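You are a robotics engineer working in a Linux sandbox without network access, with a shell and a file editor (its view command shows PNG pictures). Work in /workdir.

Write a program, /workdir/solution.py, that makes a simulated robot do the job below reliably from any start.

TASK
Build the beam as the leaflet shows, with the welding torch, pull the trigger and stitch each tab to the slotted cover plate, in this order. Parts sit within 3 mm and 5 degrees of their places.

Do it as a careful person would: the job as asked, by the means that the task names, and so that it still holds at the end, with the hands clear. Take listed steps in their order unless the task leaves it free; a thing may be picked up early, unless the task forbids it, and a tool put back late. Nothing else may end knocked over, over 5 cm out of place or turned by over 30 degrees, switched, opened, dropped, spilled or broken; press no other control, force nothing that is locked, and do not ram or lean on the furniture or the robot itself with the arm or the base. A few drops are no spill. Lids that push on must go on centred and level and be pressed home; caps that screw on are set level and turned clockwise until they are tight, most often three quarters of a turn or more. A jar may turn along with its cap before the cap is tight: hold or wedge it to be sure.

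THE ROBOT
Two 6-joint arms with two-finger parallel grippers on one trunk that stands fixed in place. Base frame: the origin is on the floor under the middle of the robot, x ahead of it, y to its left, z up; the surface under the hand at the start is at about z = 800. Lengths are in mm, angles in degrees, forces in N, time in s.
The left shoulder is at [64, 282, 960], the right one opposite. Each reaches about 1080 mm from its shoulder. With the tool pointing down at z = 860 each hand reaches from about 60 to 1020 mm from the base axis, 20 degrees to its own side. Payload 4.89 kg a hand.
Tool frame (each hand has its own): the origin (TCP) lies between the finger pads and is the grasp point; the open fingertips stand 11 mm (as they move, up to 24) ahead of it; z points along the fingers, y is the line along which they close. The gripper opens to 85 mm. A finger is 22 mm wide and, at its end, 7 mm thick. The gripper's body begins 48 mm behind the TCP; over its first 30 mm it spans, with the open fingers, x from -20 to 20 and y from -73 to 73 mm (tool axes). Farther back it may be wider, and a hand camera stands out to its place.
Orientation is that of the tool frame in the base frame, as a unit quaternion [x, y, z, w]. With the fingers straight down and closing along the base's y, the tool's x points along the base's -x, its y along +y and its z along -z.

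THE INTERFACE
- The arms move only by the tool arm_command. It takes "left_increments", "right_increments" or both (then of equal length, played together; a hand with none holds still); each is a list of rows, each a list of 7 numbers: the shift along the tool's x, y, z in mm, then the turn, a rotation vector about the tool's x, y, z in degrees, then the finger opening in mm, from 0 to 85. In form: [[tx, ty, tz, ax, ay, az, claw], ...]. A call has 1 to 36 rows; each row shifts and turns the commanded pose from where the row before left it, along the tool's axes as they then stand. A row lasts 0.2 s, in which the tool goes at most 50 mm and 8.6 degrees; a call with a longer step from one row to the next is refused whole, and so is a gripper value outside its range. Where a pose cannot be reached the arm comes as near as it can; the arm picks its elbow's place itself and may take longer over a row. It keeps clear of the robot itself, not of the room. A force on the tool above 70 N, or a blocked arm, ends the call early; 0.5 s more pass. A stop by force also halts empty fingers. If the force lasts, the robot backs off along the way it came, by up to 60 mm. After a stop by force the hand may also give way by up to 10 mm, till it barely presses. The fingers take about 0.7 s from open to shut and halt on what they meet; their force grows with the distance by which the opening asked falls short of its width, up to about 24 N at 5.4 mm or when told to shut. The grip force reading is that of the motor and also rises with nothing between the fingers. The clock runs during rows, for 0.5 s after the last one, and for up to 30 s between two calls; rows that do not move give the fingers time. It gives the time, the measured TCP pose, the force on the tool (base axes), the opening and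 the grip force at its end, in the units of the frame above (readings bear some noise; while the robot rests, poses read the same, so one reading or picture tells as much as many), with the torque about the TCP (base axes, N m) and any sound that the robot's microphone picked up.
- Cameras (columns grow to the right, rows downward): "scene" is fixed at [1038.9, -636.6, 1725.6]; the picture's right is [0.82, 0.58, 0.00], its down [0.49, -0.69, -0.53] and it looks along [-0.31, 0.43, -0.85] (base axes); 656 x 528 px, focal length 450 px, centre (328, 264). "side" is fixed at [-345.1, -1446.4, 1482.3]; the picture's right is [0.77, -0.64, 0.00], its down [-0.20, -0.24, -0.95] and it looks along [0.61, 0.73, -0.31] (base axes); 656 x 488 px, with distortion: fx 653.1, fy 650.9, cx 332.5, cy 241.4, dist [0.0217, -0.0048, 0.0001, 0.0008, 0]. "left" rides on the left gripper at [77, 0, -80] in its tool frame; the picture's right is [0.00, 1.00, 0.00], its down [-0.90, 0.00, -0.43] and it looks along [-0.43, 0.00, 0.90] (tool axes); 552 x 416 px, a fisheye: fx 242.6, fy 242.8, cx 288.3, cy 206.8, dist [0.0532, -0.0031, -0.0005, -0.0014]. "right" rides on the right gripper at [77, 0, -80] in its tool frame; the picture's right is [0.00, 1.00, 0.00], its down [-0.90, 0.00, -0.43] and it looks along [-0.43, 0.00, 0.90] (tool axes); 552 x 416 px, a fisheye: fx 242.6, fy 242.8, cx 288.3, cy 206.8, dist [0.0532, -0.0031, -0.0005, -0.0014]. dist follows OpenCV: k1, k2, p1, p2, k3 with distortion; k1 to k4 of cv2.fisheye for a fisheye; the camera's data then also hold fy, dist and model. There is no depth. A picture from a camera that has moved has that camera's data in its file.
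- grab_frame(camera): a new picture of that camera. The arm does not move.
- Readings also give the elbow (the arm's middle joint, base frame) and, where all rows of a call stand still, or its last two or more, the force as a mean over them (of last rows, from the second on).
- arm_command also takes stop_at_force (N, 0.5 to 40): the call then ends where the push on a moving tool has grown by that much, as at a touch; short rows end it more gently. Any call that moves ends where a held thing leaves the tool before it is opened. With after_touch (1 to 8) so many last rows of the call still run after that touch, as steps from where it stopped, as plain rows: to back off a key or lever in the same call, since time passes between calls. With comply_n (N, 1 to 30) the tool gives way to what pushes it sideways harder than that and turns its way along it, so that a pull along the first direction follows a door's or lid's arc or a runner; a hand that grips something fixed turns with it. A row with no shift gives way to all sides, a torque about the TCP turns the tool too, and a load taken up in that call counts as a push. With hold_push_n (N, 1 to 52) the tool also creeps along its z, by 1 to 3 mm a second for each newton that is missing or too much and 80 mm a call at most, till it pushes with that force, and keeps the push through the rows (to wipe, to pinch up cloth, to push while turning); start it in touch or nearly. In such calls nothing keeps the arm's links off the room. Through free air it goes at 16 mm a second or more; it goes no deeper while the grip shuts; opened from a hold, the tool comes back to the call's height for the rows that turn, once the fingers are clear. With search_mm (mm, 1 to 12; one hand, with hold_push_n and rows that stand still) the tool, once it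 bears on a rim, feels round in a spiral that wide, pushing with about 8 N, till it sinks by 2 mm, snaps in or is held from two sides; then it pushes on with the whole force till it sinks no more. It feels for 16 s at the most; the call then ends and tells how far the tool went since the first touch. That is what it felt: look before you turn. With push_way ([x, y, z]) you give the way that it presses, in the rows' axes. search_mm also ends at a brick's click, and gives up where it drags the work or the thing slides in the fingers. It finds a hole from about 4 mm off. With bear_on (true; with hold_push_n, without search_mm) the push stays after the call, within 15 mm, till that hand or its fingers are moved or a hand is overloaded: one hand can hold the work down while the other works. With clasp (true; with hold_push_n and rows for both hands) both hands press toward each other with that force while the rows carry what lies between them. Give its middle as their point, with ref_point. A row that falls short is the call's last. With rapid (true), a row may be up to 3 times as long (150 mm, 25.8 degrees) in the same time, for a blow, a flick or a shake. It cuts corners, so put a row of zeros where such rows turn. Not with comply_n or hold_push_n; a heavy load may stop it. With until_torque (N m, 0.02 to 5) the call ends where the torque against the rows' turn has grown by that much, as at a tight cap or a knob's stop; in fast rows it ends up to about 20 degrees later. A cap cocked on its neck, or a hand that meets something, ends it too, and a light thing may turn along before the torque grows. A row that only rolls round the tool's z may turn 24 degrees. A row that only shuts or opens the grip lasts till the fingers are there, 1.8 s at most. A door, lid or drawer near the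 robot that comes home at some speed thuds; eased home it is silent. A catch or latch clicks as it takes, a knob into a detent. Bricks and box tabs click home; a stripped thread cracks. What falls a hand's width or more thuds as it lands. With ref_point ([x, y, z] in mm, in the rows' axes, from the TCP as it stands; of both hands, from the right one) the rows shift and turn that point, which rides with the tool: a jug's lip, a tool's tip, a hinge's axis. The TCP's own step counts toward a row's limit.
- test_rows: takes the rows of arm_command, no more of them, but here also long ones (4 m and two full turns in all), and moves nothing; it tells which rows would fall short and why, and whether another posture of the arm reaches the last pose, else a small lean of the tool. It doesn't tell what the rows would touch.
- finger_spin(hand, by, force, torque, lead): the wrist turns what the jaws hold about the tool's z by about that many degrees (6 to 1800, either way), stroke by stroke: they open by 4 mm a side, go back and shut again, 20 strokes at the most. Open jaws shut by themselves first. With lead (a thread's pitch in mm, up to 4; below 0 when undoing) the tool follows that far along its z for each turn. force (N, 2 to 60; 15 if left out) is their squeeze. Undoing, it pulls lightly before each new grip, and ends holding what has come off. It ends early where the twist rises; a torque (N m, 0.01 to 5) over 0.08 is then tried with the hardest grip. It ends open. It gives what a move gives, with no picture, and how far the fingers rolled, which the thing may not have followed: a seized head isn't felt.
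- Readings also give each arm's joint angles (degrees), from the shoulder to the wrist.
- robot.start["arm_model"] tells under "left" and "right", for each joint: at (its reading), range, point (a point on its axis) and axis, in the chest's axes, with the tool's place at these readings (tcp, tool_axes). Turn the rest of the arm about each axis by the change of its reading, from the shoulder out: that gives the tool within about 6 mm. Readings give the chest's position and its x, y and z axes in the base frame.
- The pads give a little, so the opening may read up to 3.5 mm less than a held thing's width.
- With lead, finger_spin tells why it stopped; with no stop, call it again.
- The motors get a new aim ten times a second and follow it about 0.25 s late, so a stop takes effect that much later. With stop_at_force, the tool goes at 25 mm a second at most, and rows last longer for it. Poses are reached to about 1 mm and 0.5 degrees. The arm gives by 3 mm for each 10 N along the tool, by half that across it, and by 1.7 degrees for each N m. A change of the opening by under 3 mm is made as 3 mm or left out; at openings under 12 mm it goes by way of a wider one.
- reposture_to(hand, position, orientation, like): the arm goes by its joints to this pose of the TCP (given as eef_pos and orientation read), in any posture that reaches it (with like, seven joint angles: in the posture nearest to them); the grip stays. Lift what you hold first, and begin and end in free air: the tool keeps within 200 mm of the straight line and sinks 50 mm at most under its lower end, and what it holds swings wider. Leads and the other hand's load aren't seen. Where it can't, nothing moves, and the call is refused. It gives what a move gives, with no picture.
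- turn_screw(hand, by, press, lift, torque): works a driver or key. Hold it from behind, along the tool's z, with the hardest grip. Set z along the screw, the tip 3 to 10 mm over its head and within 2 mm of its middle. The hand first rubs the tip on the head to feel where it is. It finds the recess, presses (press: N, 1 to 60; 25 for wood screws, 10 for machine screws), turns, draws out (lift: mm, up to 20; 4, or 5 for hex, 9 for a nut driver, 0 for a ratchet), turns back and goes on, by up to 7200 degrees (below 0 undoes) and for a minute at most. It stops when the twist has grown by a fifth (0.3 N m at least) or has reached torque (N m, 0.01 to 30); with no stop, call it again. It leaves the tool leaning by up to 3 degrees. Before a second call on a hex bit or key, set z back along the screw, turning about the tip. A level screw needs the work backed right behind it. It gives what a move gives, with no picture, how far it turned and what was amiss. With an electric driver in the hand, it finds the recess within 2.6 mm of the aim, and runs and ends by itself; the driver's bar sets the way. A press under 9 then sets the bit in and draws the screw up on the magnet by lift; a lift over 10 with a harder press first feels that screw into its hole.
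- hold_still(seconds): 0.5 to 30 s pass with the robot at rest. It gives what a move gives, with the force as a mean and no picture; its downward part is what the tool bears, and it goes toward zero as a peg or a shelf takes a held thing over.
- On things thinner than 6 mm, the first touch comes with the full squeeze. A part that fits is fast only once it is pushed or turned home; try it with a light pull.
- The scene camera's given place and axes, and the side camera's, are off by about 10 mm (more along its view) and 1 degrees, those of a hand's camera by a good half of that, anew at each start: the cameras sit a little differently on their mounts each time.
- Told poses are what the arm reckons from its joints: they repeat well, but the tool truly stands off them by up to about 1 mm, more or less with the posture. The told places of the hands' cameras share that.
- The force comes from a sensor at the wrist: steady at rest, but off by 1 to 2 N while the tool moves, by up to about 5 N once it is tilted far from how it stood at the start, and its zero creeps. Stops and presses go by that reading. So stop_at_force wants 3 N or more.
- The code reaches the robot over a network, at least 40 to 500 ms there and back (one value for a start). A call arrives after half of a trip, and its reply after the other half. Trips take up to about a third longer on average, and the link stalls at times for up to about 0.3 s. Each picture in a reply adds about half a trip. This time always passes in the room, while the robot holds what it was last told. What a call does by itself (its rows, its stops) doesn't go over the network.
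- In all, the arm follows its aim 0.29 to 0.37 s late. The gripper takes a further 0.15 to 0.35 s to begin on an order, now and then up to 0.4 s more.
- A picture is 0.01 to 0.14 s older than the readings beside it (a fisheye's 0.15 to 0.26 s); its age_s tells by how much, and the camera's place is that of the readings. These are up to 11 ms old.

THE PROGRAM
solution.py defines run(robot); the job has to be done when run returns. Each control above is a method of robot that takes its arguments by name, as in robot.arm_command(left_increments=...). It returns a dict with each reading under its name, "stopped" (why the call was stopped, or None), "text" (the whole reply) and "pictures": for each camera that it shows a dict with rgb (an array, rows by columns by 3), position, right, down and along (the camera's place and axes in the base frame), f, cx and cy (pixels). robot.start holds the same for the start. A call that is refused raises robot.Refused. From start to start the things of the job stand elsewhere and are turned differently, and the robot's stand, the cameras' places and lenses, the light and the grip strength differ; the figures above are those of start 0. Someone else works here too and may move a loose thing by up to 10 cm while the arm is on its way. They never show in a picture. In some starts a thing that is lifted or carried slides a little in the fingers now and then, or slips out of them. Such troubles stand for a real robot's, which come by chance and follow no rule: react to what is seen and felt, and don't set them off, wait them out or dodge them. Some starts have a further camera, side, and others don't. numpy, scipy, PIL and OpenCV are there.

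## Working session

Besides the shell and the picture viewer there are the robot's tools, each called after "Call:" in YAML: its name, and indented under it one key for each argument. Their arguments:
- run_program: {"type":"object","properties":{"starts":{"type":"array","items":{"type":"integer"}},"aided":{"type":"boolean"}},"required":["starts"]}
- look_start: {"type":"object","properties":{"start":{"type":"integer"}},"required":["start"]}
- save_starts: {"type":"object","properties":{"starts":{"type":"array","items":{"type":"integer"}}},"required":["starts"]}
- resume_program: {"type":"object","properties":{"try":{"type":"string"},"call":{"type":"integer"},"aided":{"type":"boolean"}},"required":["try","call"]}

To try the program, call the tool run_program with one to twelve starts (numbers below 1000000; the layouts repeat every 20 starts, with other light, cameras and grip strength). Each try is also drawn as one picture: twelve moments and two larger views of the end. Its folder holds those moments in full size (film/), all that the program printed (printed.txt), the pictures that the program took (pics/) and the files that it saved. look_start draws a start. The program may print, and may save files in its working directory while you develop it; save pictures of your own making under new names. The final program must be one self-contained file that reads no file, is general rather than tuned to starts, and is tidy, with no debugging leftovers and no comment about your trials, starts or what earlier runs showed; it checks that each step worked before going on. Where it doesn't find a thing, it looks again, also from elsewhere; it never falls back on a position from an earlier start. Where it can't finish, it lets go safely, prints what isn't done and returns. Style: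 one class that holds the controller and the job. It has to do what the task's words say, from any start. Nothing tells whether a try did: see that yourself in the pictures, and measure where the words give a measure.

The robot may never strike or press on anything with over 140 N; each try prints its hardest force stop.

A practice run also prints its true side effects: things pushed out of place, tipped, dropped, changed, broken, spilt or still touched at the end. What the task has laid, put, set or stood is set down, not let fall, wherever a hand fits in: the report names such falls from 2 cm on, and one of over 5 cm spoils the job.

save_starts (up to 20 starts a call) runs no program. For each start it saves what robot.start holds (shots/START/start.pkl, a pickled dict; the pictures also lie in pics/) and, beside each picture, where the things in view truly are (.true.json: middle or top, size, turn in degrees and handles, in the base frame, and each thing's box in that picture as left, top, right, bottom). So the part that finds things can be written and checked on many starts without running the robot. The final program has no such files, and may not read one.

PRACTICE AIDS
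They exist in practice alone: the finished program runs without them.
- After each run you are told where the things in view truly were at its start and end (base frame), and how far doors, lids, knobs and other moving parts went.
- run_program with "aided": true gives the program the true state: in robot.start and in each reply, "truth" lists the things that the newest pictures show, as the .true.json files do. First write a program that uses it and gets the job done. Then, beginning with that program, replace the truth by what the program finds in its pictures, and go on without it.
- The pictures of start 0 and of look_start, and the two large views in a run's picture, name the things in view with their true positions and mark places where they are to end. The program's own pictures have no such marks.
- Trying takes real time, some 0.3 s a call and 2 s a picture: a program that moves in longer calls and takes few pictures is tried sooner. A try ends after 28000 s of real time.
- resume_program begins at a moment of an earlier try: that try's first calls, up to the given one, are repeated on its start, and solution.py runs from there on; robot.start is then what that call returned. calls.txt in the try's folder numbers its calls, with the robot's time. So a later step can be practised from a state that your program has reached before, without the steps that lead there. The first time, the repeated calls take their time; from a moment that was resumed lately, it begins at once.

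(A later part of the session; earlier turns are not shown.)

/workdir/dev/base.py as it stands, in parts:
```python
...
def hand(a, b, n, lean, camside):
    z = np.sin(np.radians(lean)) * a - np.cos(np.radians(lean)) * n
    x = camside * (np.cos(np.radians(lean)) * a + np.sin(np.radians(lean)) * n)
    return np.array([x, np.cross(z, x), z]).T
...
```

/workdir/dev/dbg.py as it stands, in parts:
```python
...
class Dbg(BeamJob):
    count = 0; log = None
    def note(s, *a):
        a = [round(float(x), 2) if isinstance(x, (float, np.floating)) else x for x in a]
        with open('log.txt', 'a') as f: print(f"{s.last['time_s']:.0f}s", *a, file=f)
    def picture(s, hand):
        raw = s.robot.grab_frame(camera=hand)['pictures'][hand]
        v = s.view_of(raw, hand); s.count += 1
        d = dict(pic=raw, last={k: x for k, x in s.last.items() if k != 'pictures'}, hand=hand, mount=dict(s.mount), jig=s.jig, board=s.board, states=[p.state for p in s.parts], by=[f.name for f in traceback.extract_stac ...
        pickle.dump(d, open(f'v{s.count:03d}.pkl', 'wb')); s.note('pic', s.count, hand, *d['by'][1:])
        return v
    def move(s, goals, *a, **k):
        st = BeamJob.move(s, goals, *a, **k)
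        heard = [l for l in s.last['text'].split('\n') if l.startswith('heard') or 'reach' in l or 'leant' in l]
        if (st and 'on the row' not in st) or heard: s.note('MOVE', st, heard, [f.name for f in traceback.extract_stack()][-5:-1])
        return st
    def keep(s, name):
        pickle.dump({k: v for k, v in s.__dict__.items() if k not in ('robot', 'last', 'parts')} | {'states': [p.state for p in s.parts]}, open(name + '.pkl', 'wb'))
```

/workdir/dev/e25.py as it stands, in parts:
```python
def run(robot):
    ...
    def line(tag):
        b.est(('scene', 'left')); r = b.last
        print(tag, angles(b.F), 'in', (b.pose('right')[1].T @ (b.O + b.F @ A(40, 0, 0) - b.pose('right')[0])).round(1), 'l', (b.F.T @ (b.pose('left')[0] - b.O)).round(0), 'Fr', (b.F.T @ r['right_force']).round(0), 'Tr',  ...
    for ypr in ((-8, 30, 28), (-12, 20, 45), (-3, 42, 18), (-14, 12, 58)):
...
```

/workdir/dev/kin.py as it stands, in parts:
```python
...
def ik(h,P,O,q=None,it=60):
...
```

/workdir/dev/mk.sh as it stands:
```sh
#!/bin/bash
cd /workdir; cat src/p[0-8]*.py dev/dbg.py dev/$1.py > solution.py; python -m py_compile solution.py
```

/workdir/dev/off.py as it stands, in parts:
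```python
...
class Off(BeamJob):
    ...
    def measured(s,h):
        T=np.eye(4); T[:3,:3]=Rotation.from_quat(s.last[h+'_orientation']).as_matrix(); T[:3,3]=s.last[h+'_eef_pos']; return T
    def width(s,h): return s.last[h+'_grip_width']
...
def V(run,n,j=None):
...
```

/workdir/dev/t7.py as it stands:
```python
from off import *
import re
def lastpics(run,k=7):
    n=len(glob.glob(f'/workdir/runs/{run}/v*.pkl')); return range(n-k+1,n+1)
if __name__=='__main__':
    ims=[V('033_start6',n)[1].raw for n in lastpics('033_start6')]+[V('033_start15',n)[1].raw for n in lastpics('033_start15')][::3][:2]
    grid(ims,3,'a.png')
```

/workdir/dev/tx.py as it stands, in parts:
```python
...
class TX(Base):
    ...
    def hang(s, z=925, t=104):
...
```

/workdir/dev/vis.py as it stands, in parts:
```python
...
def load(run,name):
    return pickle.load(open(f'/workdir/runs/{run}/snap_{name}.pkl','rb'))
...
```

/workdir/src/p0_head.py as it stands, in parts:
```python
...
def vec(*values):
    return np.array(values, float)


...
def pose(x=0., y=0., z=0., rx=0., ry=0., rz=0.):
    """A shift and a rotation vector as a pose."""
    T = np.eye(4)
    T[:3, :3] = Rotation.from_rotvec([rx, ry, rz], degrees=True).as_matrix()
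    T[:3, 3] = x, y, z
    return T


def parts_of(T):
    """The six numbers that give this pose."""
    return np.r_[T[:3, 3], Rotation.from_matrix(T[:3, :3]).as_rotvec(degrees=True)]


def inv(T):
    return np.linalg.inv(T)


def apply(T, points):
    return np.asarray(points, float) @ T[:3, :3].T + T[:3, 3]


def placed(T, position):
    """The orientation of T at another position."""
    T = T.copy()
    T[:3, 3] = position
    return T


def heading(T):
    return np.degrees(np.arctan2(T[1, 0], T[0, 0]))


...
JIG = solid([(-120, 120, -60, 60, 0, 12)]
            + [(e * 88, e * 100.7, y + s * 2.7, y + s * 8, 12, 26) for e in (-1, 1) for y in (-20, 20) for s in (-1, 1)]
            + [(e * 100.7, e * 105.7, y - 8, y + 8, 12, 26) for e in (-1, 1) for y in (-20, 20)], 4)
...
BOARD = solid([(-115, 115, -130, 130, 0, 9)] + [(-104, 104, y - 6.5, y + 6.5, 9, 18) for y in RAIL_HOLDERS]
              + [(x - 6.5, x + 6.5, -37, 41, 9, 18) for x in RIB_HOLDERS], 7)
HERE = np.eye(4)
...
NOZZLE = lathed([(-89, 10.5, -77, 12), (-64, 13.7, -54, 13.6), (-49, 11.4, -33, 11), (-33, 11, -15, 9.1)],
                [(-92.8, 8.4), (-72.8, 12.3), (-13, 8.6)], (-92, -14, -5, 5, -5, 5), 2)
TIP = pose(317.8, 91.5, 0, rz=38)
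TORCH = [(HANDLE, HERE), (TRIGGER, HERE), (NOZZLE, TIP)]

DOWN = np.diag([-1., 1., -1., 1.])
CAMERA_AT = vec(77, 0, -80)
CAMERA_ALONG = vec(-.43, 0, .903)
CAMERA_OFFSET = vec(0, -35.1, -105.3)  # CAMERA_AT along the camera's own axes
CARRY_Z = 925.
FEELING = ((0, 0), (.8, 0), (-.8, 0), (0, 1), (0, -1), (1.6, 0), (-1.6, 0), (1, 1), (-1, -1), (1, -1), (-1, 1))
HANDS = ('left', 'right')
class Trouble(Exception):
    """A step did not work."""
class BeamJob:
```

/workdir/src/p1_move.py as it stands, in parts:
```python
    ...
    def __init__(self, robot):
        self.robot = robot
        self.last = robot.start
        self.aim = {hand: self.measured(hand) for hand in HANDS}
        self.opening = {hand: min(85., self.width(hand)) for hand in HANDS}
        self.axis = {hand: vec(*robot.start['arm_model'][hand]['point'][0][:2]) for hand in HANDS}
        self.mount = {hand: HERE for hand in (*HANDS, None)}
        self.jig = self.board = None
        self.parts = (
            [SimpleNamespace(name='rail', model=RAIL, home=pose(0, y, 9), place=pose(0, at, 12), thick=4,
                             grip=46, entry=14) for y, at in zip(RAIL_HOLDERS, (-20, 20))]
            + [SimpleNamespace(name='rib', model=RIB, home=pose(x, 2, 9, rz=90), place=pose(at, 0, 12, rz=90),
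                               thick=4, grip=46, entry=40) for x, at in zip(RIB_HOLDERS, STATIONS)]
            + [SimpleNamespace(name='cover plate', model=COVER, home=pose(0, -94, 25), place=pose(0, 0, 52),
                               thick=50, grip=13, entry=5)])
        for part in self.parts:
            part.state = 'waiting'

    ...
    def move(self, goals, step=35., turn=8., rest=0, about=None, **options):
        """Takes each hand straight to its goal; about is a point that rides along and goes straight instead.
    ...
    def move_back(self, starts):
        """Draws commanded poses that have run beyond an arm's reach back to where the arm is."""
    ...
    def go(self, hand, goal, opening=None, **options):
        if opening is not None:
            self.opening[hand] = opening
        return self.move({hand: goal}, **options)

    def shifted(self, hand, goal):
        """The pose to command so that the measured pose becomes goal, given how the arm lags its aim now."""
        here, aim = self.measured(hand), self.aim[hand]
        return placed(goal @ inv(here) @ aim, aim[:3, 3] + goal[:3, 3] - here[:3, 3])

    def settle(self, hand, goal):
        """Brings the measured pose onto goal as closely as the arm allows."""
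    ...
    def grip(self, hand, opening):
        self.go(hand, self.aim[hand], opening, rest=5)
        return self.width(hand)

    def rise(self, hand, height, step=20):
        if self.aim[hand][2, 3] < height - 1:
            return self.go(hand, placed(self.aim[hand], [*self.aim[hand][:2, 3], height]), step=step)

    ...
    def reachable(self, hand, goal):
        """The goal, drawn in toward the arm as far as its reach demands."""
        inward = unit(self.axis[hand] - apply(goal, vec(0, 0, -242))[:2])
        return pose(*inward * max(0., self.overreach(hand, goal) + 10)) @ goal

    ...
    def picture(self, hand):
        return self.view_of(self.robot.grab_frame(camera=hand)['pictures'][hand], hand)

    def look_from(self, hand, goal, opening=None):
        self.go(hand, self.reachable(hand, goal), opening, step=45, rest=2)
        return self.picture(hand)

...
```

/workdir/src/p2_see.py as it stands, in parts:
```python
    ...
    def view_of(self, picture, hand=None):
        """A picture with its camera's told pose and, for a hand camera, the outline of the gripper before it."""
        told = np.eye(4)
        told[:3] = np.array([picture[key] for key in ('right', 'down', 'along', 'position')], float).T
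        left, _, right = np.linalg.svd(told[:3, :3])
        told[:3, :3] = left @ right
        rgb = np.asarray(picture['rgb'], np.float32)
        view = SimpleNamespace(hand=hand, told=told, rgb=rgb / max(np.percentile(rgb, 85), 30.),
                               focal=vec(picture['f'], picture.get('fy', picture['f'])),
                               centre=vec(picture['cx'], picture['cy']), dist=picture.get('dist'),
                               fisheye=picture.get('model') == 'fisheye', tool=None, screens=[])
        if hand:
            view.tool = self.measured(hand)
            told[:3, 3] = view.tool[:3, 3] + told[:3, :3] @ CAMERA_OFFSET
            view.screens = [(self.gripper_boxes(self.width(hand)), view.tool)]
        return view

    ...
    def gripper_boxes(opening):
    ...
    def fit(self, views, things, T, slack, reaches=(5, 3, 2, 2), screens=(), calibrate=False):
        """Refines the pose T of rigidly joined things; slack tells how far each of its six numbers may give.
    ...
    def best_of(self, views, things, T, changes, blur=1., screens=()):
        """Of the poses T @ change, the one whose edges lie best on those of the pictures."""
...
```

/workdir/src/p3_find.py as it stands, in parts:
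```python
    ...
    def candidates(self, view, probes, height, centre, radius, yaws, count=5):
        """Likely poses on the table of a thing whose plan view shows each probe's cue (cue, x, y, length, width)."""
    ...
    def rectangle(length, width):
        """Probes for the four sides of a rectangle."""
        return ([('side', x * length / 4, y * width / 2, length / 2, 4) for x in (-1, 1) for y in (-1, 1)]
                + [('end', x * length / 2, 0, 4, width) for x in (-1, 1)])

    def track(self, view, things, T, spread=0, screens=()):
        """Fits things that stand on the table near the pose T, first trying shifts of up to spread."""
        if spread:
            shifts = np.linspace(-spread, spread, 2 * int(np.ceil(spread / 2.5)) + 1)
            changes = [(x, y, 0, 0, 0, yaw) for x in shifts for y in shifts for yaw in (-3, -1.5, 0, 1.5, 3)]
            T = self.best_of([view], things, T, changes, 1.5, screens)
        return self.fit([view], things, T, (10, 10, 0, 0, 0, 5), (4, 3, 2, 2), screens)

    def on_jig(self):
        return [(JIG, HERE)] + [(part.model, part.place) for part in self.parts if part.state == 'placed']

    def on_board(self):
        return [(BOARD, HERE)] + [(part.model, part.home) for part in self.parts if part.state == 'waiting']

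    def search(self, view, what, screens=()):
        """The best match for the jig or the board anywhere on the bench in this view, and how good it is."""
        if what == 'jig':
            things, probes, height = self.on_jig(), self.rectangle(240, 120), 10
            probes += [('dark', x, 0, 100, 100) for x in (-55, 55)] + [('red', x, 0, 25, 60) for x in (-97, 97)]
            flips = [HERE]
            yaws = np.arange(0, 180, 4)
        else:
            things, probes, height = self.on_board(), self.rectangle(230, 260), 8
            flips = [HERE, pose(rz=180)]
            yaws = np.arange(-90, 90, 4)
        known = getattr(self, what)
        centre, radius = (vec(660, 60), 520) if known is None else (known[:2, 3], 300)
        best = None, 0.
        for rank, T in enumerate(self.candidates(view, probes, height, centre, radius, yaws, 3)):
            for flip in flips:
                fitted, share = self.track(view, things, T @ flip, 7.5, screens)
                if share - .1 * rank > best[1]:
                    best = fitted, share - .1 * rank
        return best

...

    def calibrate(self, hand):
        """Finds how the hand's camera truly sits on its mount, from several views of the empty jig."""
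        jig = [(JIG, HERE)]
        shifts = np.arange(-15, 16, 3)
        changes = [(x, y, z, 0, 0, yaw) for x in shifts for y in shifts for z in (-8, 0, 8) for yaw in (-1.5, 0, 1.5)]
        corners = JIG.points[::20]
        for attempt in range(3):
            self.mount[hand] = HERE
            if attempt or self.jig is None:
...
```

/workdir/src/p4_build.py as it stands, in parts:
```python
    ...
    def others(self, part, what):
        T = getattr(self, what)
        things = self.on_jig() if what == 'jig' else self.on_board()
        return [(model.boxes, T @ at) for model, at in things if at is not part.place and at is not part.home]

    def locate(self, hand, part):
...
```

View /workdir/pics/a.png

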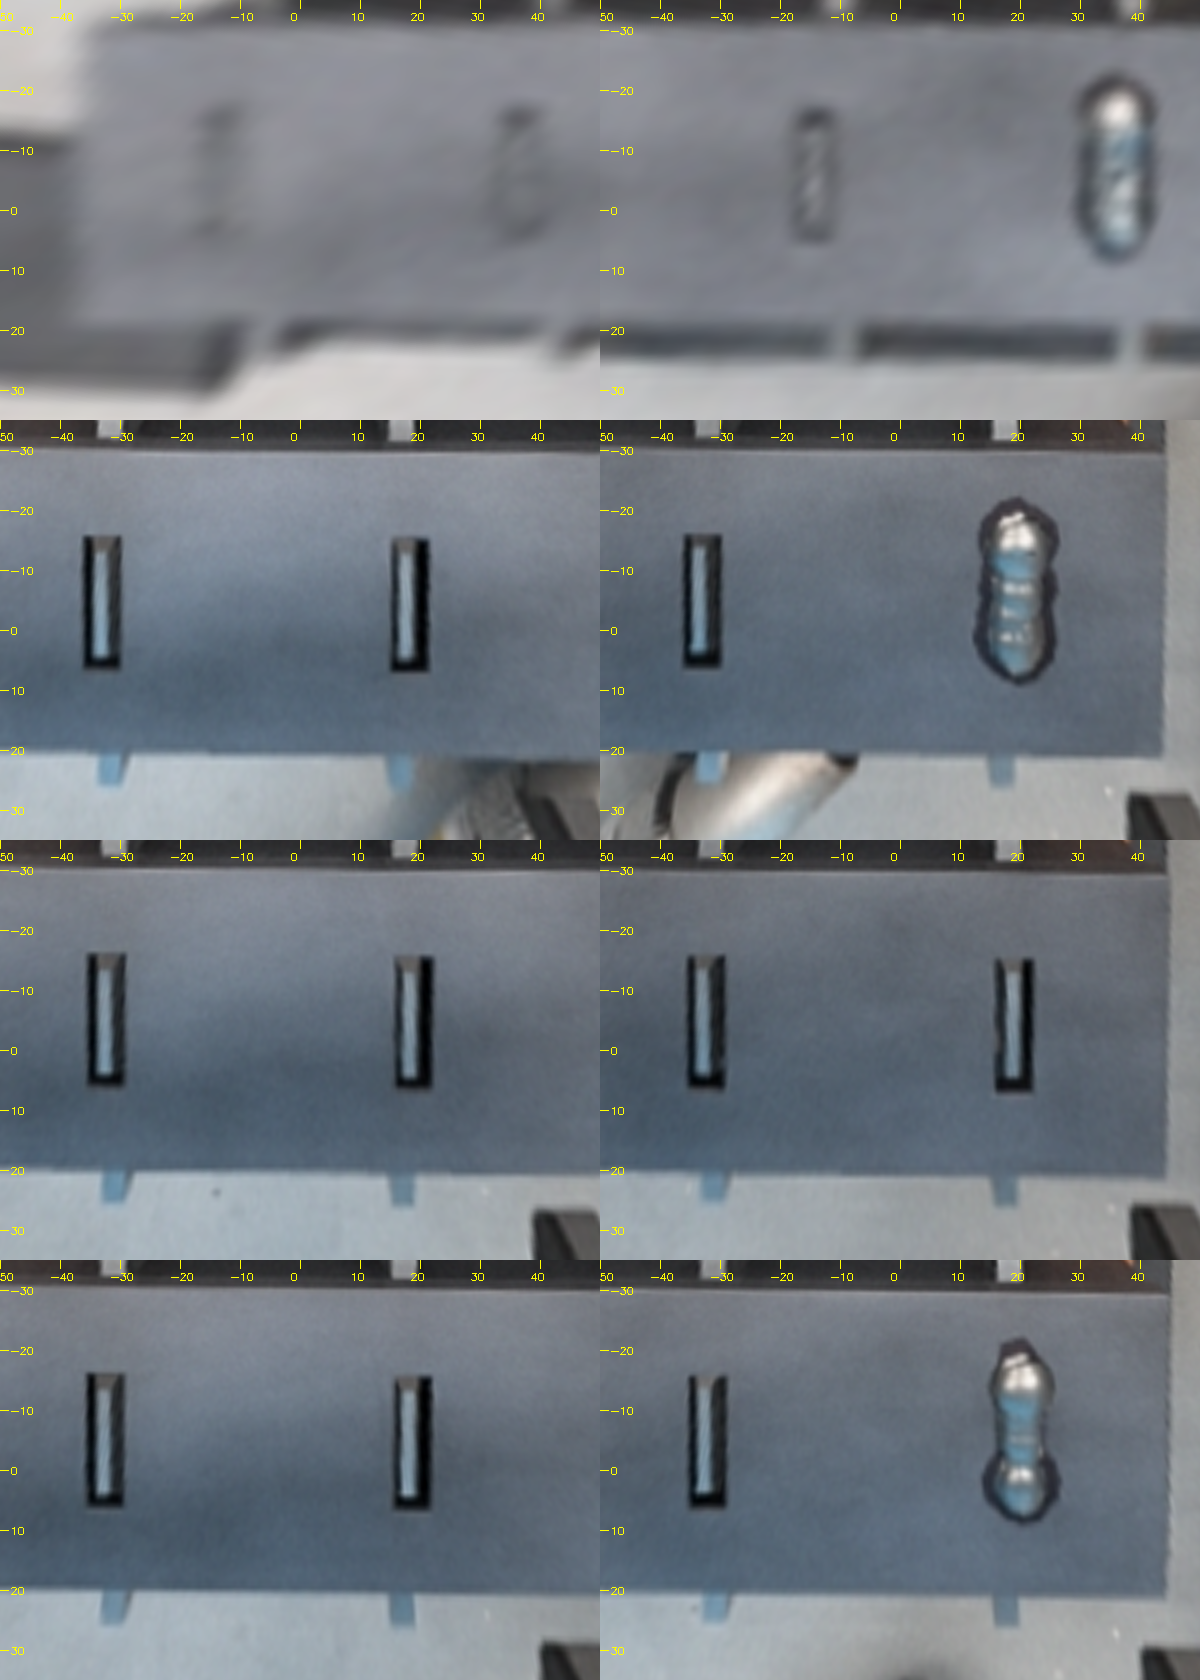

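```bash
cd /workdir; python - <<'E'
s=open('src/p0_head.py').read()
s=s.replace("""(NOZZLE, TIP)]
""","""(NOZZLE, TIP)]
LYING = pose(z=16.3, ry=.55)
NECK = TIP @ pose(-104)
CARRY_GRIP = pose(-7, 0, 8.5, ry=-15) @ pose(rx=180)
NECK_GRIP = NECK @ pose(ry=-10) @ pose(z=-4, rx=180)
TRIGGER_GRIP = pose(38, 2, -23, rx=180)
""")
open('src/p0_head.py','w').write(s)
s=open('src/p2_see.py').read()
s=s.replace("""            view.screens = [(self.gripper_boxes(self.width(hand)), view.tool)]
""","""            view.screens = [(self.gripper_boxes(self.width(h)), self.measured(h)) for h in HANDS]
            view.screens += [(WRIST, self.measured(h)) for h in HANDS if h != hand]
""")
open('src/p2_see.py','w').write(s)
s=open('src/p0_head.py').read()
s=s.replace("CARRY_Z = 925.","WRIST = vec(-45, 100, -45, 45, -300, -65).reshape(1, 3, 2)\nCARRY_Z = 925.")
open('src/p0_head.py','w').write(s)
s=open('src/p3_find.py').read()
a=s.index("    def search("); b=s.index("    def calibrate")
s=s[:a]+'''    def things_of(self, what):
        """The (model, pose) things that make up the jig, the board or the lying torch as they are now."""
        if what == 'jig':
            return [(JIG, HERE)] + [(part.model, part.place) for part in self.parts if part.state == 'placed']
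        if what == 'board':
            return [(BOARD, HERE)] + [(part.model, part.home) for part in self.parts if part.state == 'waiting']
        return [(model, LYING @ at) for model, at in TORCH]

    def search(self, view, what):
        """The best match for the jig, the board or the torch anywhere in this view, and how good it is."""
        flips, height = [HERE], 10
        if what == 'jig':
            probes, yaws = self.rectangle(240, 120), np.arange(0, 180, 4)
            probes += [('dark', x, 0, 100, 100) for x in (-55, 55)] + [('red', x, 0, 25, 60) for x in (-97, 97)]
        elif what == 'board':
            probes, yaws, flips = self.rectangle(230, 260), np.arange(-90, 90, 4), [HERE, pose(rz=180)]
        else:
            probes = [('dark', -20, 0, 60, 24), ('dark', 45, 0, 60, 24), ('red', 44, 23, 32, 5), ('blue', 87, 0, 8, 24)]
            yaws, height = np.arange(0, 360, 4), 20
        best = None, 0.
        for rank, T in enumerate(self.candidates(view, probes, height, view.tool[:2, 3], 420, yaws, 3)):
            for flip in flips:
                fitted, share = self.track(view, self.things_of(what), T @ flip, 7.5)
                if share - .1 * rank > best[1]:
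                    best = fitted, share - .1 * rank
        return best

    def find(self, hand, what):
        """Looks for the jig, the board or the torch from high above, from one place after another."""
        known = getattr(self, what)
        first = vec(650, {'jig': -100, 'board': 170, 'torch': -350}[what]) if known is None else known[:2, 3]
        self.rise(hand, 960)
        for offset in ((0, 0), (-70, -90), (-70, 90), (90, 0), (-160, 0)):
            view = self.look_from(hand, pose(*np.minimum(first + offset, (800 if first[1] < -200 else 720, 280)), 1100) @ DOWN)
            T, share = self.search(view, what)
            self.note('find', what, share)
            if share > .55:
                if what == 'jig' and T[1, 0] < 0:
                    T = T @ pose(rz=180)
                setattr(self, what, T)
                return
        raise Trouble(f'the {what} was not found')

    def refresh(self, view, what, screens=()):
        """Measures the jig, the board or the torch anew in a close view; False if it is not about where it was."""
        for spread in (0, 12):
            T, share = self.track(view, self.things_of(what), getattr(self, what), spread, screens)
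            self.note('refresh', what, parts_of(inv(getattr(self, what)) @ T)[[0, 1, 5]], share)
            if share > .62:
                setattr(self, what, T)
                return True
        return False

'''+s[b:]
a=s.index("    def on_jig"); b=s.index("    def things_of")
s=s[:a]+s[b:]
open('src/p3_find.py','w').write(s)
s=open('src/p4_build.py').read()
s=s.replace("""        things = self.on_jig() if what == 'jig' else self.on_board()
        return [(model.boxes, T @ at) for model, at in things if at is not part.place and at is not part.home]
""","""        return [(model.boxes, T @ at) for model, at in self.things_of(what)
                if at is not part.place and at is not part.home]
""")
open('src/p4_build.py','w').write(s)
s=open('src/p1_move.py').read()
s=s.replace("self.jig = self.board = None","self.jig = self.board = self.torch = None")
open('src/p1_move.py','w').write(s)
E
cat > src/p5_torch.py <<'E'

    # ------------------------------------------------------------------ the torch

    @staticmethod
    def torch_at(point, position, yaw, pitch, roll=0.):
        """The torch with this point of it at position, turned left from the base's y, nose down and trigger down."""
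        T = pose(rz=90 + yaw) @ pose(ry=pitch) @ pose(rx=-roll)
        return placed(T, position - T[:3, :3] @ point[:3, 3])

    def watch(self, views, T, grip, swing):
        """The held torch's pose, which may have swung by up to so many degrees about a grip since it was at T."""
        things = [(model, inv(grip) @ at) for model, at in TORCH]
        G = T @ grip
        for blur, span, slides in ((2, swing, (0, 4, 8) if swing > 6 else (0,)), (1, swing / 5, (-2, 0, 2))):
            turns = np.linspace(-span, span, 15)
            changes = [(0, 0, z, roll / 2, pitch, yaw) for z in slides for roll in turns[1::3] for pitch in turns
                       for yaw in (-blur / 2, 0, blur / 2)]
            G = self.best_of(views, things, G, changes, blur)
        G, share = self.fit(views, things, G, (4, 4, 4, 4, 4, 4), (4, 3, 2, 2))
        self.note('watch', parts_of(inv(T @ grip) @ G), share)
        if share < .4:
            raise Trouble('the torch is not where the hands should have it')
        return G @ inv(grip)

    def carry(self, T, goal, hands, **options):
        """Takes the torch from the pose T to goal with these hands. Returns goal."""
        change = goal @ inv(T)
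        self.move({hand: change @ self.aim[hand] for hand in hands}, about=apply(T, TIP[:3, 3]),
                  **{'step': 10, 'turn': 3, **options})
        return goal

    def take_torch(self):
        """Picks the torch up by its handle with the right hand. Returns its pose."""
        self.find('right', 'torch')
        for _ in range(6):
            goal = self.torch @ LYING @ CARRY_GRIP
            if not self.refresh(self.look_from('right', goal @ pose(z=-90), 65), 'torch'):
                self.find('right', 'torch')
                continue
            goal = self.torch @ LYING @ CARRY_GRIP
            self.go('right', goal @ pose(z=-35), step=20, rest=1)
            self.settle('right', goal @ pose(z=-35))
            if not self.go('right', self.shifted('right', goal), step=10, stop_at_force=8):
                if self.grip('right', 0) > 28:
                    held = inv(self.aim['right']) @ self.torch @ LYING
                    self.rise('right', goal[2, 3] + 60, step=7)
                    if self.width('right') > 28:
                        return self.aim['right'] @ held
            self.grip('right', 65)
            self.rise('right', CARRY_Z)
        raise Trouble('the torch could not be picked up')

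    def hand_over(self, T):
        """Gives the torch's neck to the left hand and lets its handle hang. Returns its pose."""
        stage = self.torch_at(HERE, self.jig[:3, 3] + (125, -170, 115), 20, -3)
        neck = stage @ NECK_GRIP @ pose(z=-30)
        stage = self.reachable('left', neck) @ inv(neck) @ stage
        T = self.carry(T, placed(T, [*T[:2, 3], stage[2, 3]]), ['right'])
        T = self.carry(T, stage, ['right'], rest=3)
        views = [self.picture('right')]
        T = self.watch(views, T, CARRY_GRIP, 18)
        self.go('left', pose(z=60) @ self.reachable('left', T @ NECK_GRIP @ pose(20, 70, -70)), 55, step=45)
        for aside, back in ((70, 70), (0, 60)):
            views.append(self.look_from('left', T @ NECK_GRIP @ pose(20 * bool(aside), aside, -back)))
            T = self.watch(views, T, CARRY_GRIP, 4)
        self.go('left', self.shifted('left', T @ NECK_GRIP), step=12, rest=1, stop_at_force=8)
        if not 10 < self.grip('left', 0) < 20:
            raise Trouble('the neck of the torch was missed')
        self.hanging = self.torch_at(NECK, [*apply(stage, NECK[:3, 3])[:2], 935], 20, -17)
        T = self.carry(T, self.hanging, HANDS, rest=2)
        self.grip('right', 70)
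        return self.watch([self.picture(hand) for hand in HANDS], T, NECK_GRIP, 10)

    def regrip(self, T, grip):
        """Closes the right hand on the hanging torch in this grip. Returns the torch's pose."""
        left = self.picture('left')
        self.go('right', T @ grip, step=10, turn=5, rest=2)
        T = self.watch([left, self.picture('right')], T, NECK_GRIP, 2)
        self.settle('right', T @ grip)
        self.grip('right', 0)
        self.note('regrip', self.width('right'), self.last['right_finger_force'], self.last['right_force'])
        return T
E
python - <<'E'
s=open('/workdir/dev/dbg.py').read()
s=s.replace("""        raw = s.robot.grab_frame(camera=hand)['pictures'][hand]
""","""        reply = s.robot.grab_frame(camera=hand); raw = reply['pictures'][hand]; s.truth = {t['name']: t for t in reply.get('truth') or []}
""").replace("board=s.board,","board=s.board, truth=s.truth, more=dict(torch=s.torch, T=getattr(s, 'T', None)),")
s=s.replace("    def keep(s, name):","""    def watch(s, views, T, *a):
        T = BeamJob.watch(s, views, T, *a); s.T = T; s.check(T); return T
    def check(s, T):
        a, b, n = T[:3, :3].T
        o = ['   ypr', vec(heading(T) - 90, -np.degrees(np.arcsin(a[2])), np.degrees(np.arctan2(-b[2], n[2]))), 'H', T[:3, 3], 'tip', apply(T, TIP[:3, 3])]
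        if 'truth' in s.last:
            tr = {t['name']: t for c in ('scene', 'left') for t in s.robot.grab_frame(camera=c)['truth']}
            for name, p in (('torch trigger', (44.5, 22.7 - tr.get('torch trigger', {}).get('now', 0), 0)), ('gas nozzle', apply(TIP, (-31.5, 0, 0)))):
                if name in tr: o += [name[-7:], (vec(*tr[name]['centre']) - apply(T, p)) @ T[:3, :3], tr[name].get('now', '')]
        s.note(*o)
    def restore(s, path):
        d = pickle.load(open(path, 'rb'))
        for p, st in zip(s.parts, d.pop('states')): p.state = st
        d.pop('count', 0); s.__dict__.update(d)
    def keep(s, name):""")
s=s.replace("if k not in ('robot', 'last', 'parts')","if k not in ('robot', 'last', 'parts', 'truth')")
s=s.replace("    count = 0; log = None\n","""    count = 0; log = None
    def __init__(s, robot):
        if 'arm_model' not in robot.start: robot.start['arm_model'] = pickle.load(open('/workdir/shots/0/start.pkl', 'rb'))['arm_model']
        BeamJob.__init__(s, robot)
""")
s=s.replace("        pickle.dump({k: v for","        s.note('KEEP', name); pickle.dump({k: v for")
open('/workdir/dev/dbg.py','w').write(s)
E
cat > dev/t11.py <<'E'
from off import *
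from t7 import lastpics
for run in ('033_start6','033_start2','033_start8','033_start15'):
    j,v=V(run,lastpics(run)[0]); t=time.time(); T,sh=j.search(v,'torch'); print(parts_of(T),sh,time.time()-t)
    j.torch=T
    for n in lastpics(run)[1:4]: j.refresh(V(run,n)[1],'torch')
E
cd dev; python t11.py; cd ..; grep -n "pic 43\|mounts" runs/033_start6/log.txt | cut -c1-60; tail -22 runs/033_start6/calls.txt | head -9;  grep -n "mounts" runs/033_start{2,15}/log.txt | cut -c1-60; tail -20 runs/033_start2/calls.txt | head -7;  tail -20 runs/033_start15/calls.txt | head -7
```

```text
[ 781.74 -312.87  800.      0.      0.     87.95] 0.9395348837209302 12.103958129882812
refresh torch [0.58 0.05 0.06] 0.8951612903225806
refresh torch [ 0.51 -0.21 -0.06] 0.891156462585034
refresh torch [ 0.24 -0.04 -0.07] 0.9175257731958762
[ 782.89 -413.26  800.      0.      0.     89.11] 0.7850467289719626 11.612982988357544
refresh torch [ 0.7   1.11 -1.25] 0.8951612903225806
refresh torch [ 0.82 -0.38 -0.12] 0.9029850746268657
refresh torch [-0.25  0.38  0.01] 0.8977272727272727
[ 781.14 -413.01  800.      0.      0.     87.89] 0.9444444444444444 11.511071681976318
refresh torch [ 0.52 -0.1   0.07] 0.928
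refresh torch [ 0.58 -0.35 -0.18] 0.8580645161290322
refresh torch [-0.83  0.02  0.04] 0.9166666666666666
[ 931.8  -414.36  800.      0.      0.     89.25] 0.8271028037383178 12.427663564682007
refresh torch [ 1.25  0.23 -1.27] 0.9032258064516129
refresh torch [-0.11 -0.18 -0.81] 0.7692307692307693
refresh torch [ 0.69 -0.03  0.45] 0.7797619047619048
78:438s pic 43 left seated look_beside look_from
80:438s mounts [ 3.01 -2.   -1.97  0.28  0.11 -0.03] [ 0.84 
205 434.4 s arm_command
206 436.0 s arm_command
207 437.6 s arm_command
208 438.0 s grab_frame
209 440.2 s arm_command
210 443.7 s arm_command
211 446.7 s arm_command
212 447.1 s grab_frame
213 451.1 s arm_command
runs/033_start2/log.txt:81:412s mounts [ 6.24 -1.76  3.56  0
runs/033_start15/log.txt:111:733s mounts [ -3.01  -4.42 -14.
209 412.5 s arm_command
210 412.7 s grab_frame
211 414.7 s arm_command
212 418.2 s arm_command
213 421.1 s arm_command
214 421.4 s grab_frame
215 425.2 s arm_command
363 729.8 s arm_command
364 731.6 s arm_command
365 733.3 s arm_command
366 733.8 s grab_frame
367 738.6 s arm_command
368 739.1 s grab_frame
369 743.2 s arm_command
```

```bash
cd /workdir; cat > dev/r2.py <<'E'
def run(robot):
    j = Dbg(robot)
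    J = np.array([t for t in robot.grab_frame(camera='scene')['truth'] if t['name'] in ('welding torch',)][0]['centre'])
    j.restore({(745, -191): '/workdir/runs/033_start6/built.pkl', (745, -291): '/workdir/runs/033_start2/built.pkl', (895, -291): '/workdir/runs/033_start15/built.pkl'}[tuple(J[:2].round().astype(int))])
    try:
        T = j.take_torch()
        T = j.hand_over(T)
        T = j.regrip(T, TRIGGER_GRIP); j.picture('right'); j.check(T)
        start = apply(T, TIP[:3, 3]); goal = apply(j.jig, vec(75, 0, 95))
        for k in (.25, .5, .75, 1):
            T = j.carry(T, j.torch_at(TIP, start + k * (goal - start), 20 - 10 * k, -17 + 56 * k, 22 * k), HANDS, rest=2)
            j.picture('left'); j.check(T); j.note(*[j.last[h + k] for h in HANDS for k in ('_force', '_grip_width', '_finger_force')])
        for x, z in ((75, 67), (-75, 67)):
            T = j.carry(T, pose(*apply(j.jig, vec(x, 0, z)) - apply(T, TIP[:3, 3])) @ T, HANDS, rest=2); j.picture('left'); j.check(T)
        j.T = T; j.keep('hover')
    except Trouble as e:
        print('TROUBLE', e)
E
dev/mk.sh r2
```

```text
(no output)
```

Call:
resume_program:
  try: "033_start6"
  call: 209
  aided: true

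```text
start 6: the program ran to its end; ended at 493 s after 20 calls; force stops 0; side effects: none; picture: runs/034_start6/film.png
truly, at the start (base frame, mm): long notched rail middle [615.0, 347.0, 829.0], turned 0.0 degrees; long notched rail middle [615.0, 307.0, 829.0], turned 0.0 degrees; short cross rib middle [534.0, 237.0, 831.0], turned -90.0 degrees; short cross rib middle [588.0, 237.0, 831.0], turned -90.0 degrees; short cross rib middle [642.0, 237.0, 831.0], turned -90.0 degrees; short cross rib middle [696.0, 237.0, 831.0], turned -90.0 degrees; slotted cover plate middle [615.0, 141.0, 827.0], turned 0.0 degrees; welding torch middle [745.0, -191.0, 814.0], turned -144.0 degrees; beam jig middle [585.0, -35.0, 813.0], turned -90.0 degrees; trigger mode dial middle [730.0, 545.0, 1068.0], turned to 0.0 degrees (shut 0.0, open 70.0); steel test coupon middle [550.0, -235.0, 803.0], turned -86.0 degrees; steel test coupon middle [658.0, -241.0, 803.0], turned -109.0 degrees; gas nozzle middle [720.0, -17.0, 813.0], turned -144.0 degrees; gas test button middle [733.0, 612.0, 985.0], slid to -0.0 (shut 0.0, open 4.0); torch trigger middle [761.0, -268.0, 815.0], slid to -0.0 (shut 0.0, open 4.0); welding magnet middle [555.0, 426.0, 808.0], turned 10.0 degrees
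truly, at the end (base frame, mm): long notched rail middle [565.0, -36.0, 832.0], turned -90.0 degrees; long notched rail middle [605.0, -36.0, 832.0], turned -90.0 degrees; short cross rib middle [585.0, -111.0, 834.0], turned 1.0 degrees; short cross rib middle [585.0, -61.0, 834.0], turned 0.0 degrees; short cross rib middle [584.0, -11.0, 834.0], turned 0.0 degrees; short cross rib middle [584.0, 39.0, 834.0], turned 0.0 degrees; slotted cover plate middle [585.0, -36.0, 854.0], turned -90.0 degrees; welding torch middle [634.0, -106.0, 919.0], turned -124.0 degrees; torch trigger middle [675.0, -172.0, 915.0], slid to -0.0 (shut 0.0, open 4.0); steel test coupon middle [658.0, -241.0, 803.0], turned -109.0 degrees; steel test coupon middle [550.0, -235.0, 803.0], turned -86.0 degrees; flat steel plate middle [873.0, -168.0, 803.0], turned -92.0 degrees; beam jig middle [585.0, -35.0, 813.0], turned -90.0 degrees; pliers middle [632.0, -462.0, 808.0], turned -82.0 degrees; tall steel tee joint middle [1000.0, -204.0, 858.0], turned -90.0 degrees; gas nozzle middle [551.0, 49.0, 929.0], turned -124.0 degrees
truly, parts that move: trigger mode dial turns from 0 (shut) to 70 (open) degrees: 0 at the start, 0 to 0 on the way, 0 at the end; gas test button slides from 0 (shut) to 4 (open) mm: -0 at the start, -0 to -0 on the way, -0 at the end; torch trigger slides from 0 (shut) to 4 (open) mm: -0 at the start, -0 to -0 on the way, -0 at the end
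TROUBLE a pose is out of reach
```

```bash
cd /workdir; cat runs/034_start6/log.txt | cut -c1-400
```

```text
444s pic 1 right take_torch find look_from
444s find torch 0.79
460s pic 2 right run take_torch look_from
460s refresh torch [ 0.75  0.54 -1.11] 0.88
484s pic 3 right <module> run hand_over
484s watch [-0.47 -0.73  1.46 -1.73  0.71  1.48] 0.84
484s    ypr [18.13 -3.73  1.18] H [ 709.73 -206.24  913.56] tip [524.09  66.8  932.36] trigger [-1.15 -0.32 -0.93] -0.0  nozzle [-0.63 -0.61 -2.12] 
```

View /workdir/runs/034_start6/film.png

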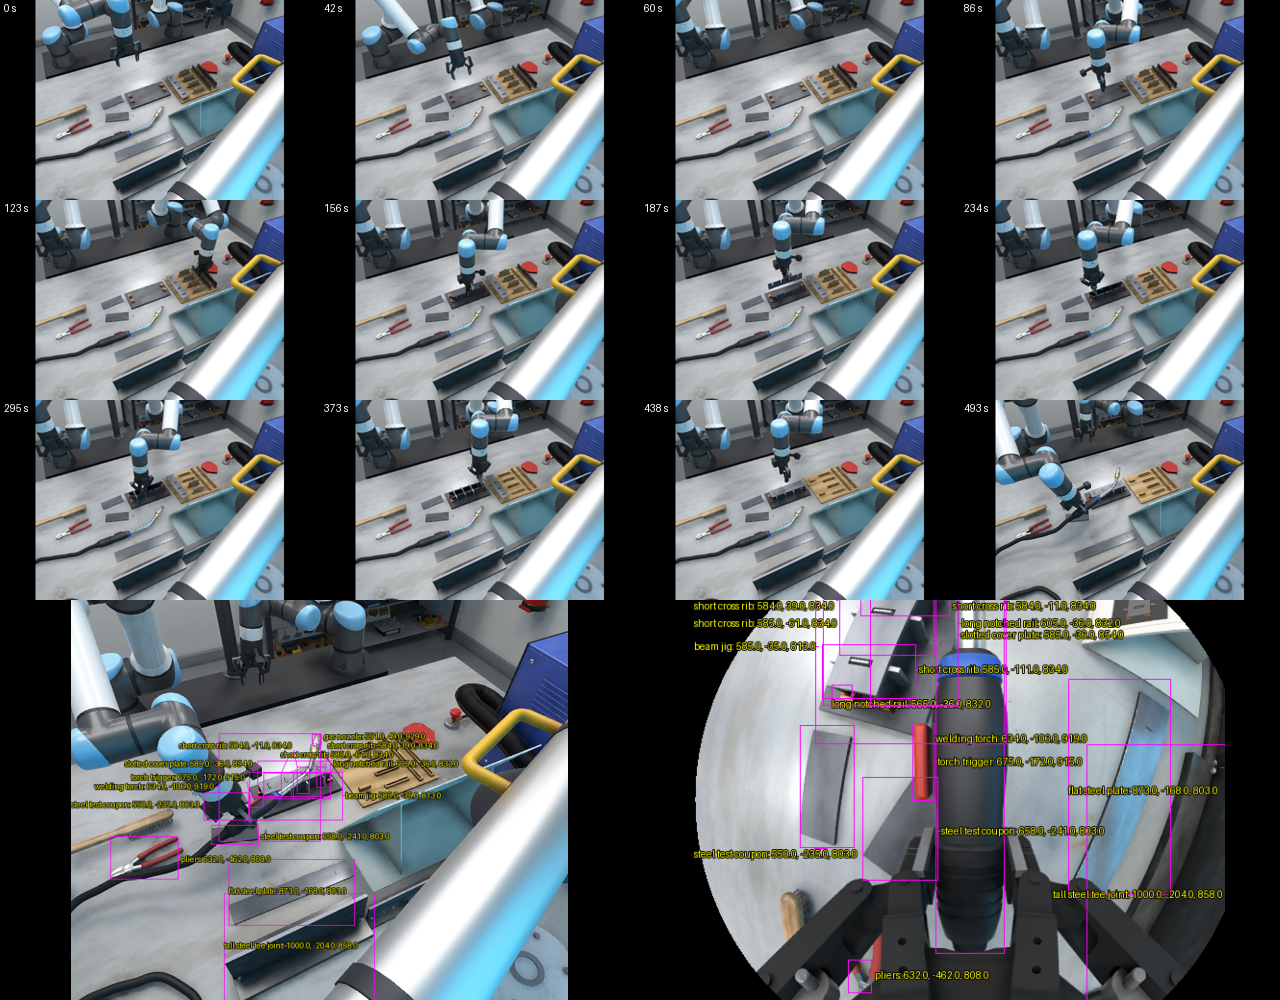

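```bash
cd /workdir; python - <<'E'
s=open('/workdir/dev/dbg.py').read()
s=s.replace("    def watch(","""    def move_back(s, starts):
        s.note('SHORT', {h: (parts_of(s.aim[h]), parts_of(s.measured(h)), s.last[h + '_joint angles']) for h in starts}, [l[:400] for l in s.last['text'].split('\\n') if not l.startswith(('left_', 'right_', 'chest', 'time'))])
        BeamJob.move_back(s, starts)
    def watch(""")
open('/workdir/dev/dbg.py','w').write(s)
E
dev/mk.sh r2; tail -5 runs/034_start6/calls.txt; cat > dev/t12.py <<'E'
from off import *
j=Off(); j.axis={'left':vec(60,420)}
T=j.torch_at(HERE,vec(710,-206,914),18,-3.7)
G=pose(z=60)@j.reachable('left',T@NECK_GRIP@pose(20,70,-70)); print(G)
print(parts_of(inv(pose(400,400,1060)@DOWN)@G))
import kin
print(kin.ik('left',G[:3,3],G[:3,:3]))
E
cd dev; python t12.py
```

```text
225 484.2 s grab_frame
226 484.9 s grab_frame
227 485.5 s grab_frame
228 488.0 s arm_command
229 492.7 s arm_command
[[  -0.81    0.56   -0.16  644.86]
 [   0.54    0.83    0.16   67.68]
 [   0.22    0.04   -0.97 1060.75]
 [   0.      0.      0.      1.  ]]
[-244.86 -332.32   -0.75   -6.04   11.86   33.65]
(array([ 21.52,  33.46,  56.09,  77.41,  94.95, -11.75]), np.float64(0.02568236309886604))
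```

Call:
resume_program:
  try: "033_start6"
  call: 210
  aided: true

```text
start 6: the program ran to its end; ended at 516 s after 38 calls; force stops 0; side effects: torch trigger is still touched; picture: runs/035_start6/film.png
truly, at the start (base frame, mm): long notched rail middle [615.0, 347.0, 829.0], turned 0.0 degrees; long notched rail middle [615.0, 307.0, 829.0], turned 0.0 degrees; short cross rib middle [534.0, 237.0, 831.0], turned -90.0 degrees; short cross rib middle [588.0, 237.0, 831.0], turned -90.0 degrees; short cross rib middle [642.0, 237.0, 831.0], turned -90.0 degrees; short cross rib middle [696.0, 237.0, 831.0], turned -90.0 degrees; slotted cover plate middle [615.0, 141.0, 827.0], turned 0.0 degrees; welding torch middle [745.0, -191.0, 814.0], turned -144.0 degrees; beam jig middle [585.0, -35.0, 813.0], turned -90.0 degrees; trigger mode dial middle [730.0, 545.0, 1068.0], turned to 0.0 degrees (shut 0.0, open 70.0); steel test coupon middle [550.0, -235.0, 803.0], turned -86.0 degrees; steel test coupon middle [658.0, -241.0, 803.0], turned -109.0 degrees; gas nozzle middle [720.0, -17.0, 813.0], turned -144.0 degrees; gas test button middle [733.0, 612.0, 985.0], slid to -0.0 (shut 0.0, open 4.0); torch trigger middle [761.0, -268.0, 815.0], slid to -0.0 (shut 0.0, open 4.0); welding magnet middle [555.0, 426.0, 808.0], turned 10.0 degrees
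truly, at the end (base frame, mm): long notched rail middle [565.0, -36.0, 832.0], turned -90.0 degrees; long notched rail middle [605.0, -36.0, 832.0], turned -90.0 degrees; short cross rib middle [585.0, -111.0, 834.0], turned 1.0 degrees; short cross rib middle [585.0, -61.0, 834.0], turned 0.0 degrees; short cross rib middle [584.0, -11.0, 834.0], turned 0.0 degrees; short cross rib middle [584.0, 39.0, 834.0], turned 0.0 degrees; slotted cover plate middle [585.0, -36.0, 854.0], turned -90.0 degrees; welding torch middle [613.0, -92.0, 896.0], turned -129.0 degrees; torch trigger middle [650.0, -157.0, 872.0], slid to -0.0 (shut 0.0, open 4.0); gas nozzle middle [541.0, 59.0, 950.0], turned -129.0 degrees; steel test coupon middle [658.0, -241.0, 803.0], turned -109.0 degrees; beam jig middle [585.0, -35.0, 813.0], turned -90.0 degrees; steel test coupon middle [550.0, -235.0, 803.0], turned -86.0 degrees; flat steel plate middle [873.0, -168.0, 803.0], turned -92.0 degrees; beam parts board middle [615.0, 235.0, 812.0], turned -90.0 degrees; pliers middle [632.0, -462.0, 808.0], turned -82.0 degrees
truly, parts that move: trigger mode dial turns from 0 (shut) to 70 (open) degrees: 0 at the start, 0 to 0 on the way, 0 at the end; gas test button slides from 0 (shut) to 4 (open) mm: -0 at the start, -0 to -0 on the way, -0 at the end; torch trigger slides from 0 (shut) to 4 (open) mm: -0 at the start, -0 to -0 on the way, -0 at the end
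TROUBLE the torch is not where the hands should have it
```

```bash
cd /workdir; cat runs/035_start6/log.txt | cut -c1-400
```

```text
447s pic 1 right take_torch find look_from
447s find torch 0.81
460s pic 2 right run take_torch look_from
460s refresh torch [ 0.87  0.85 -1.03] 0.91
483s pic 3 right <module> run hand_over
483s watch [-0.52 -0.8   1.74 -1.54  0.6   1.23] 0.84
483s    ypr [18.42 -3.61  1.08] H [ 709.61 -206.26  913.27] tip [522.55  65.85 931.58] trigger [-0.72  0.27 -0.6 ] -0.0
490s pic 4 left run hand_over look_from
490s watch [-0.12 -0.31 -0.47 -1.16 -0.12 -0.14] 0.91
490s    ypr [18.25 -3.49  2.22] H [ 709.58 -206.57  913.66] tip [523.33  66.24 929.49] trigger [-0.52  0.3  -0.45] -0.0  nozzle [ 0.05 -0.52 -0.75] 
494s pic 5 left run hand_over look_from
494s watch [-0.08 -0.09  0.12 -0.3   0.15 -0.02] 0.91
494s    ypr [18.2  -3.65  2.51] H [ 709.55 -206.6   913.54] tip [523.57  66.38 929.76] trigger [-0.84 -0.64 -0.35] -0.0  nozzle [-0.   -0.26 -1.04] 
509s pic 6 left <module> run hand_over
509s pic 7 right <module> run hand_over
509s watch [  0.67  -0.1    4.17  -7.01 -11.01   0.07] 0.47
509s    ypr [ 18.21 -12.73  11.75] H [ 699.   -203.92  885.08] tip [515.75  66.45 936.94] trigger [ -1.21   8.21 -10.97] -0.0  nozzle [ 0.14 -4.49 14.4 ] 
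509s pic 8 left <module> run regrip
515s pic 9 right <module> run regrip
515s watch [-0.54 -0.54 -1.56  0.01 -2.69 -0.05] 0.39
```

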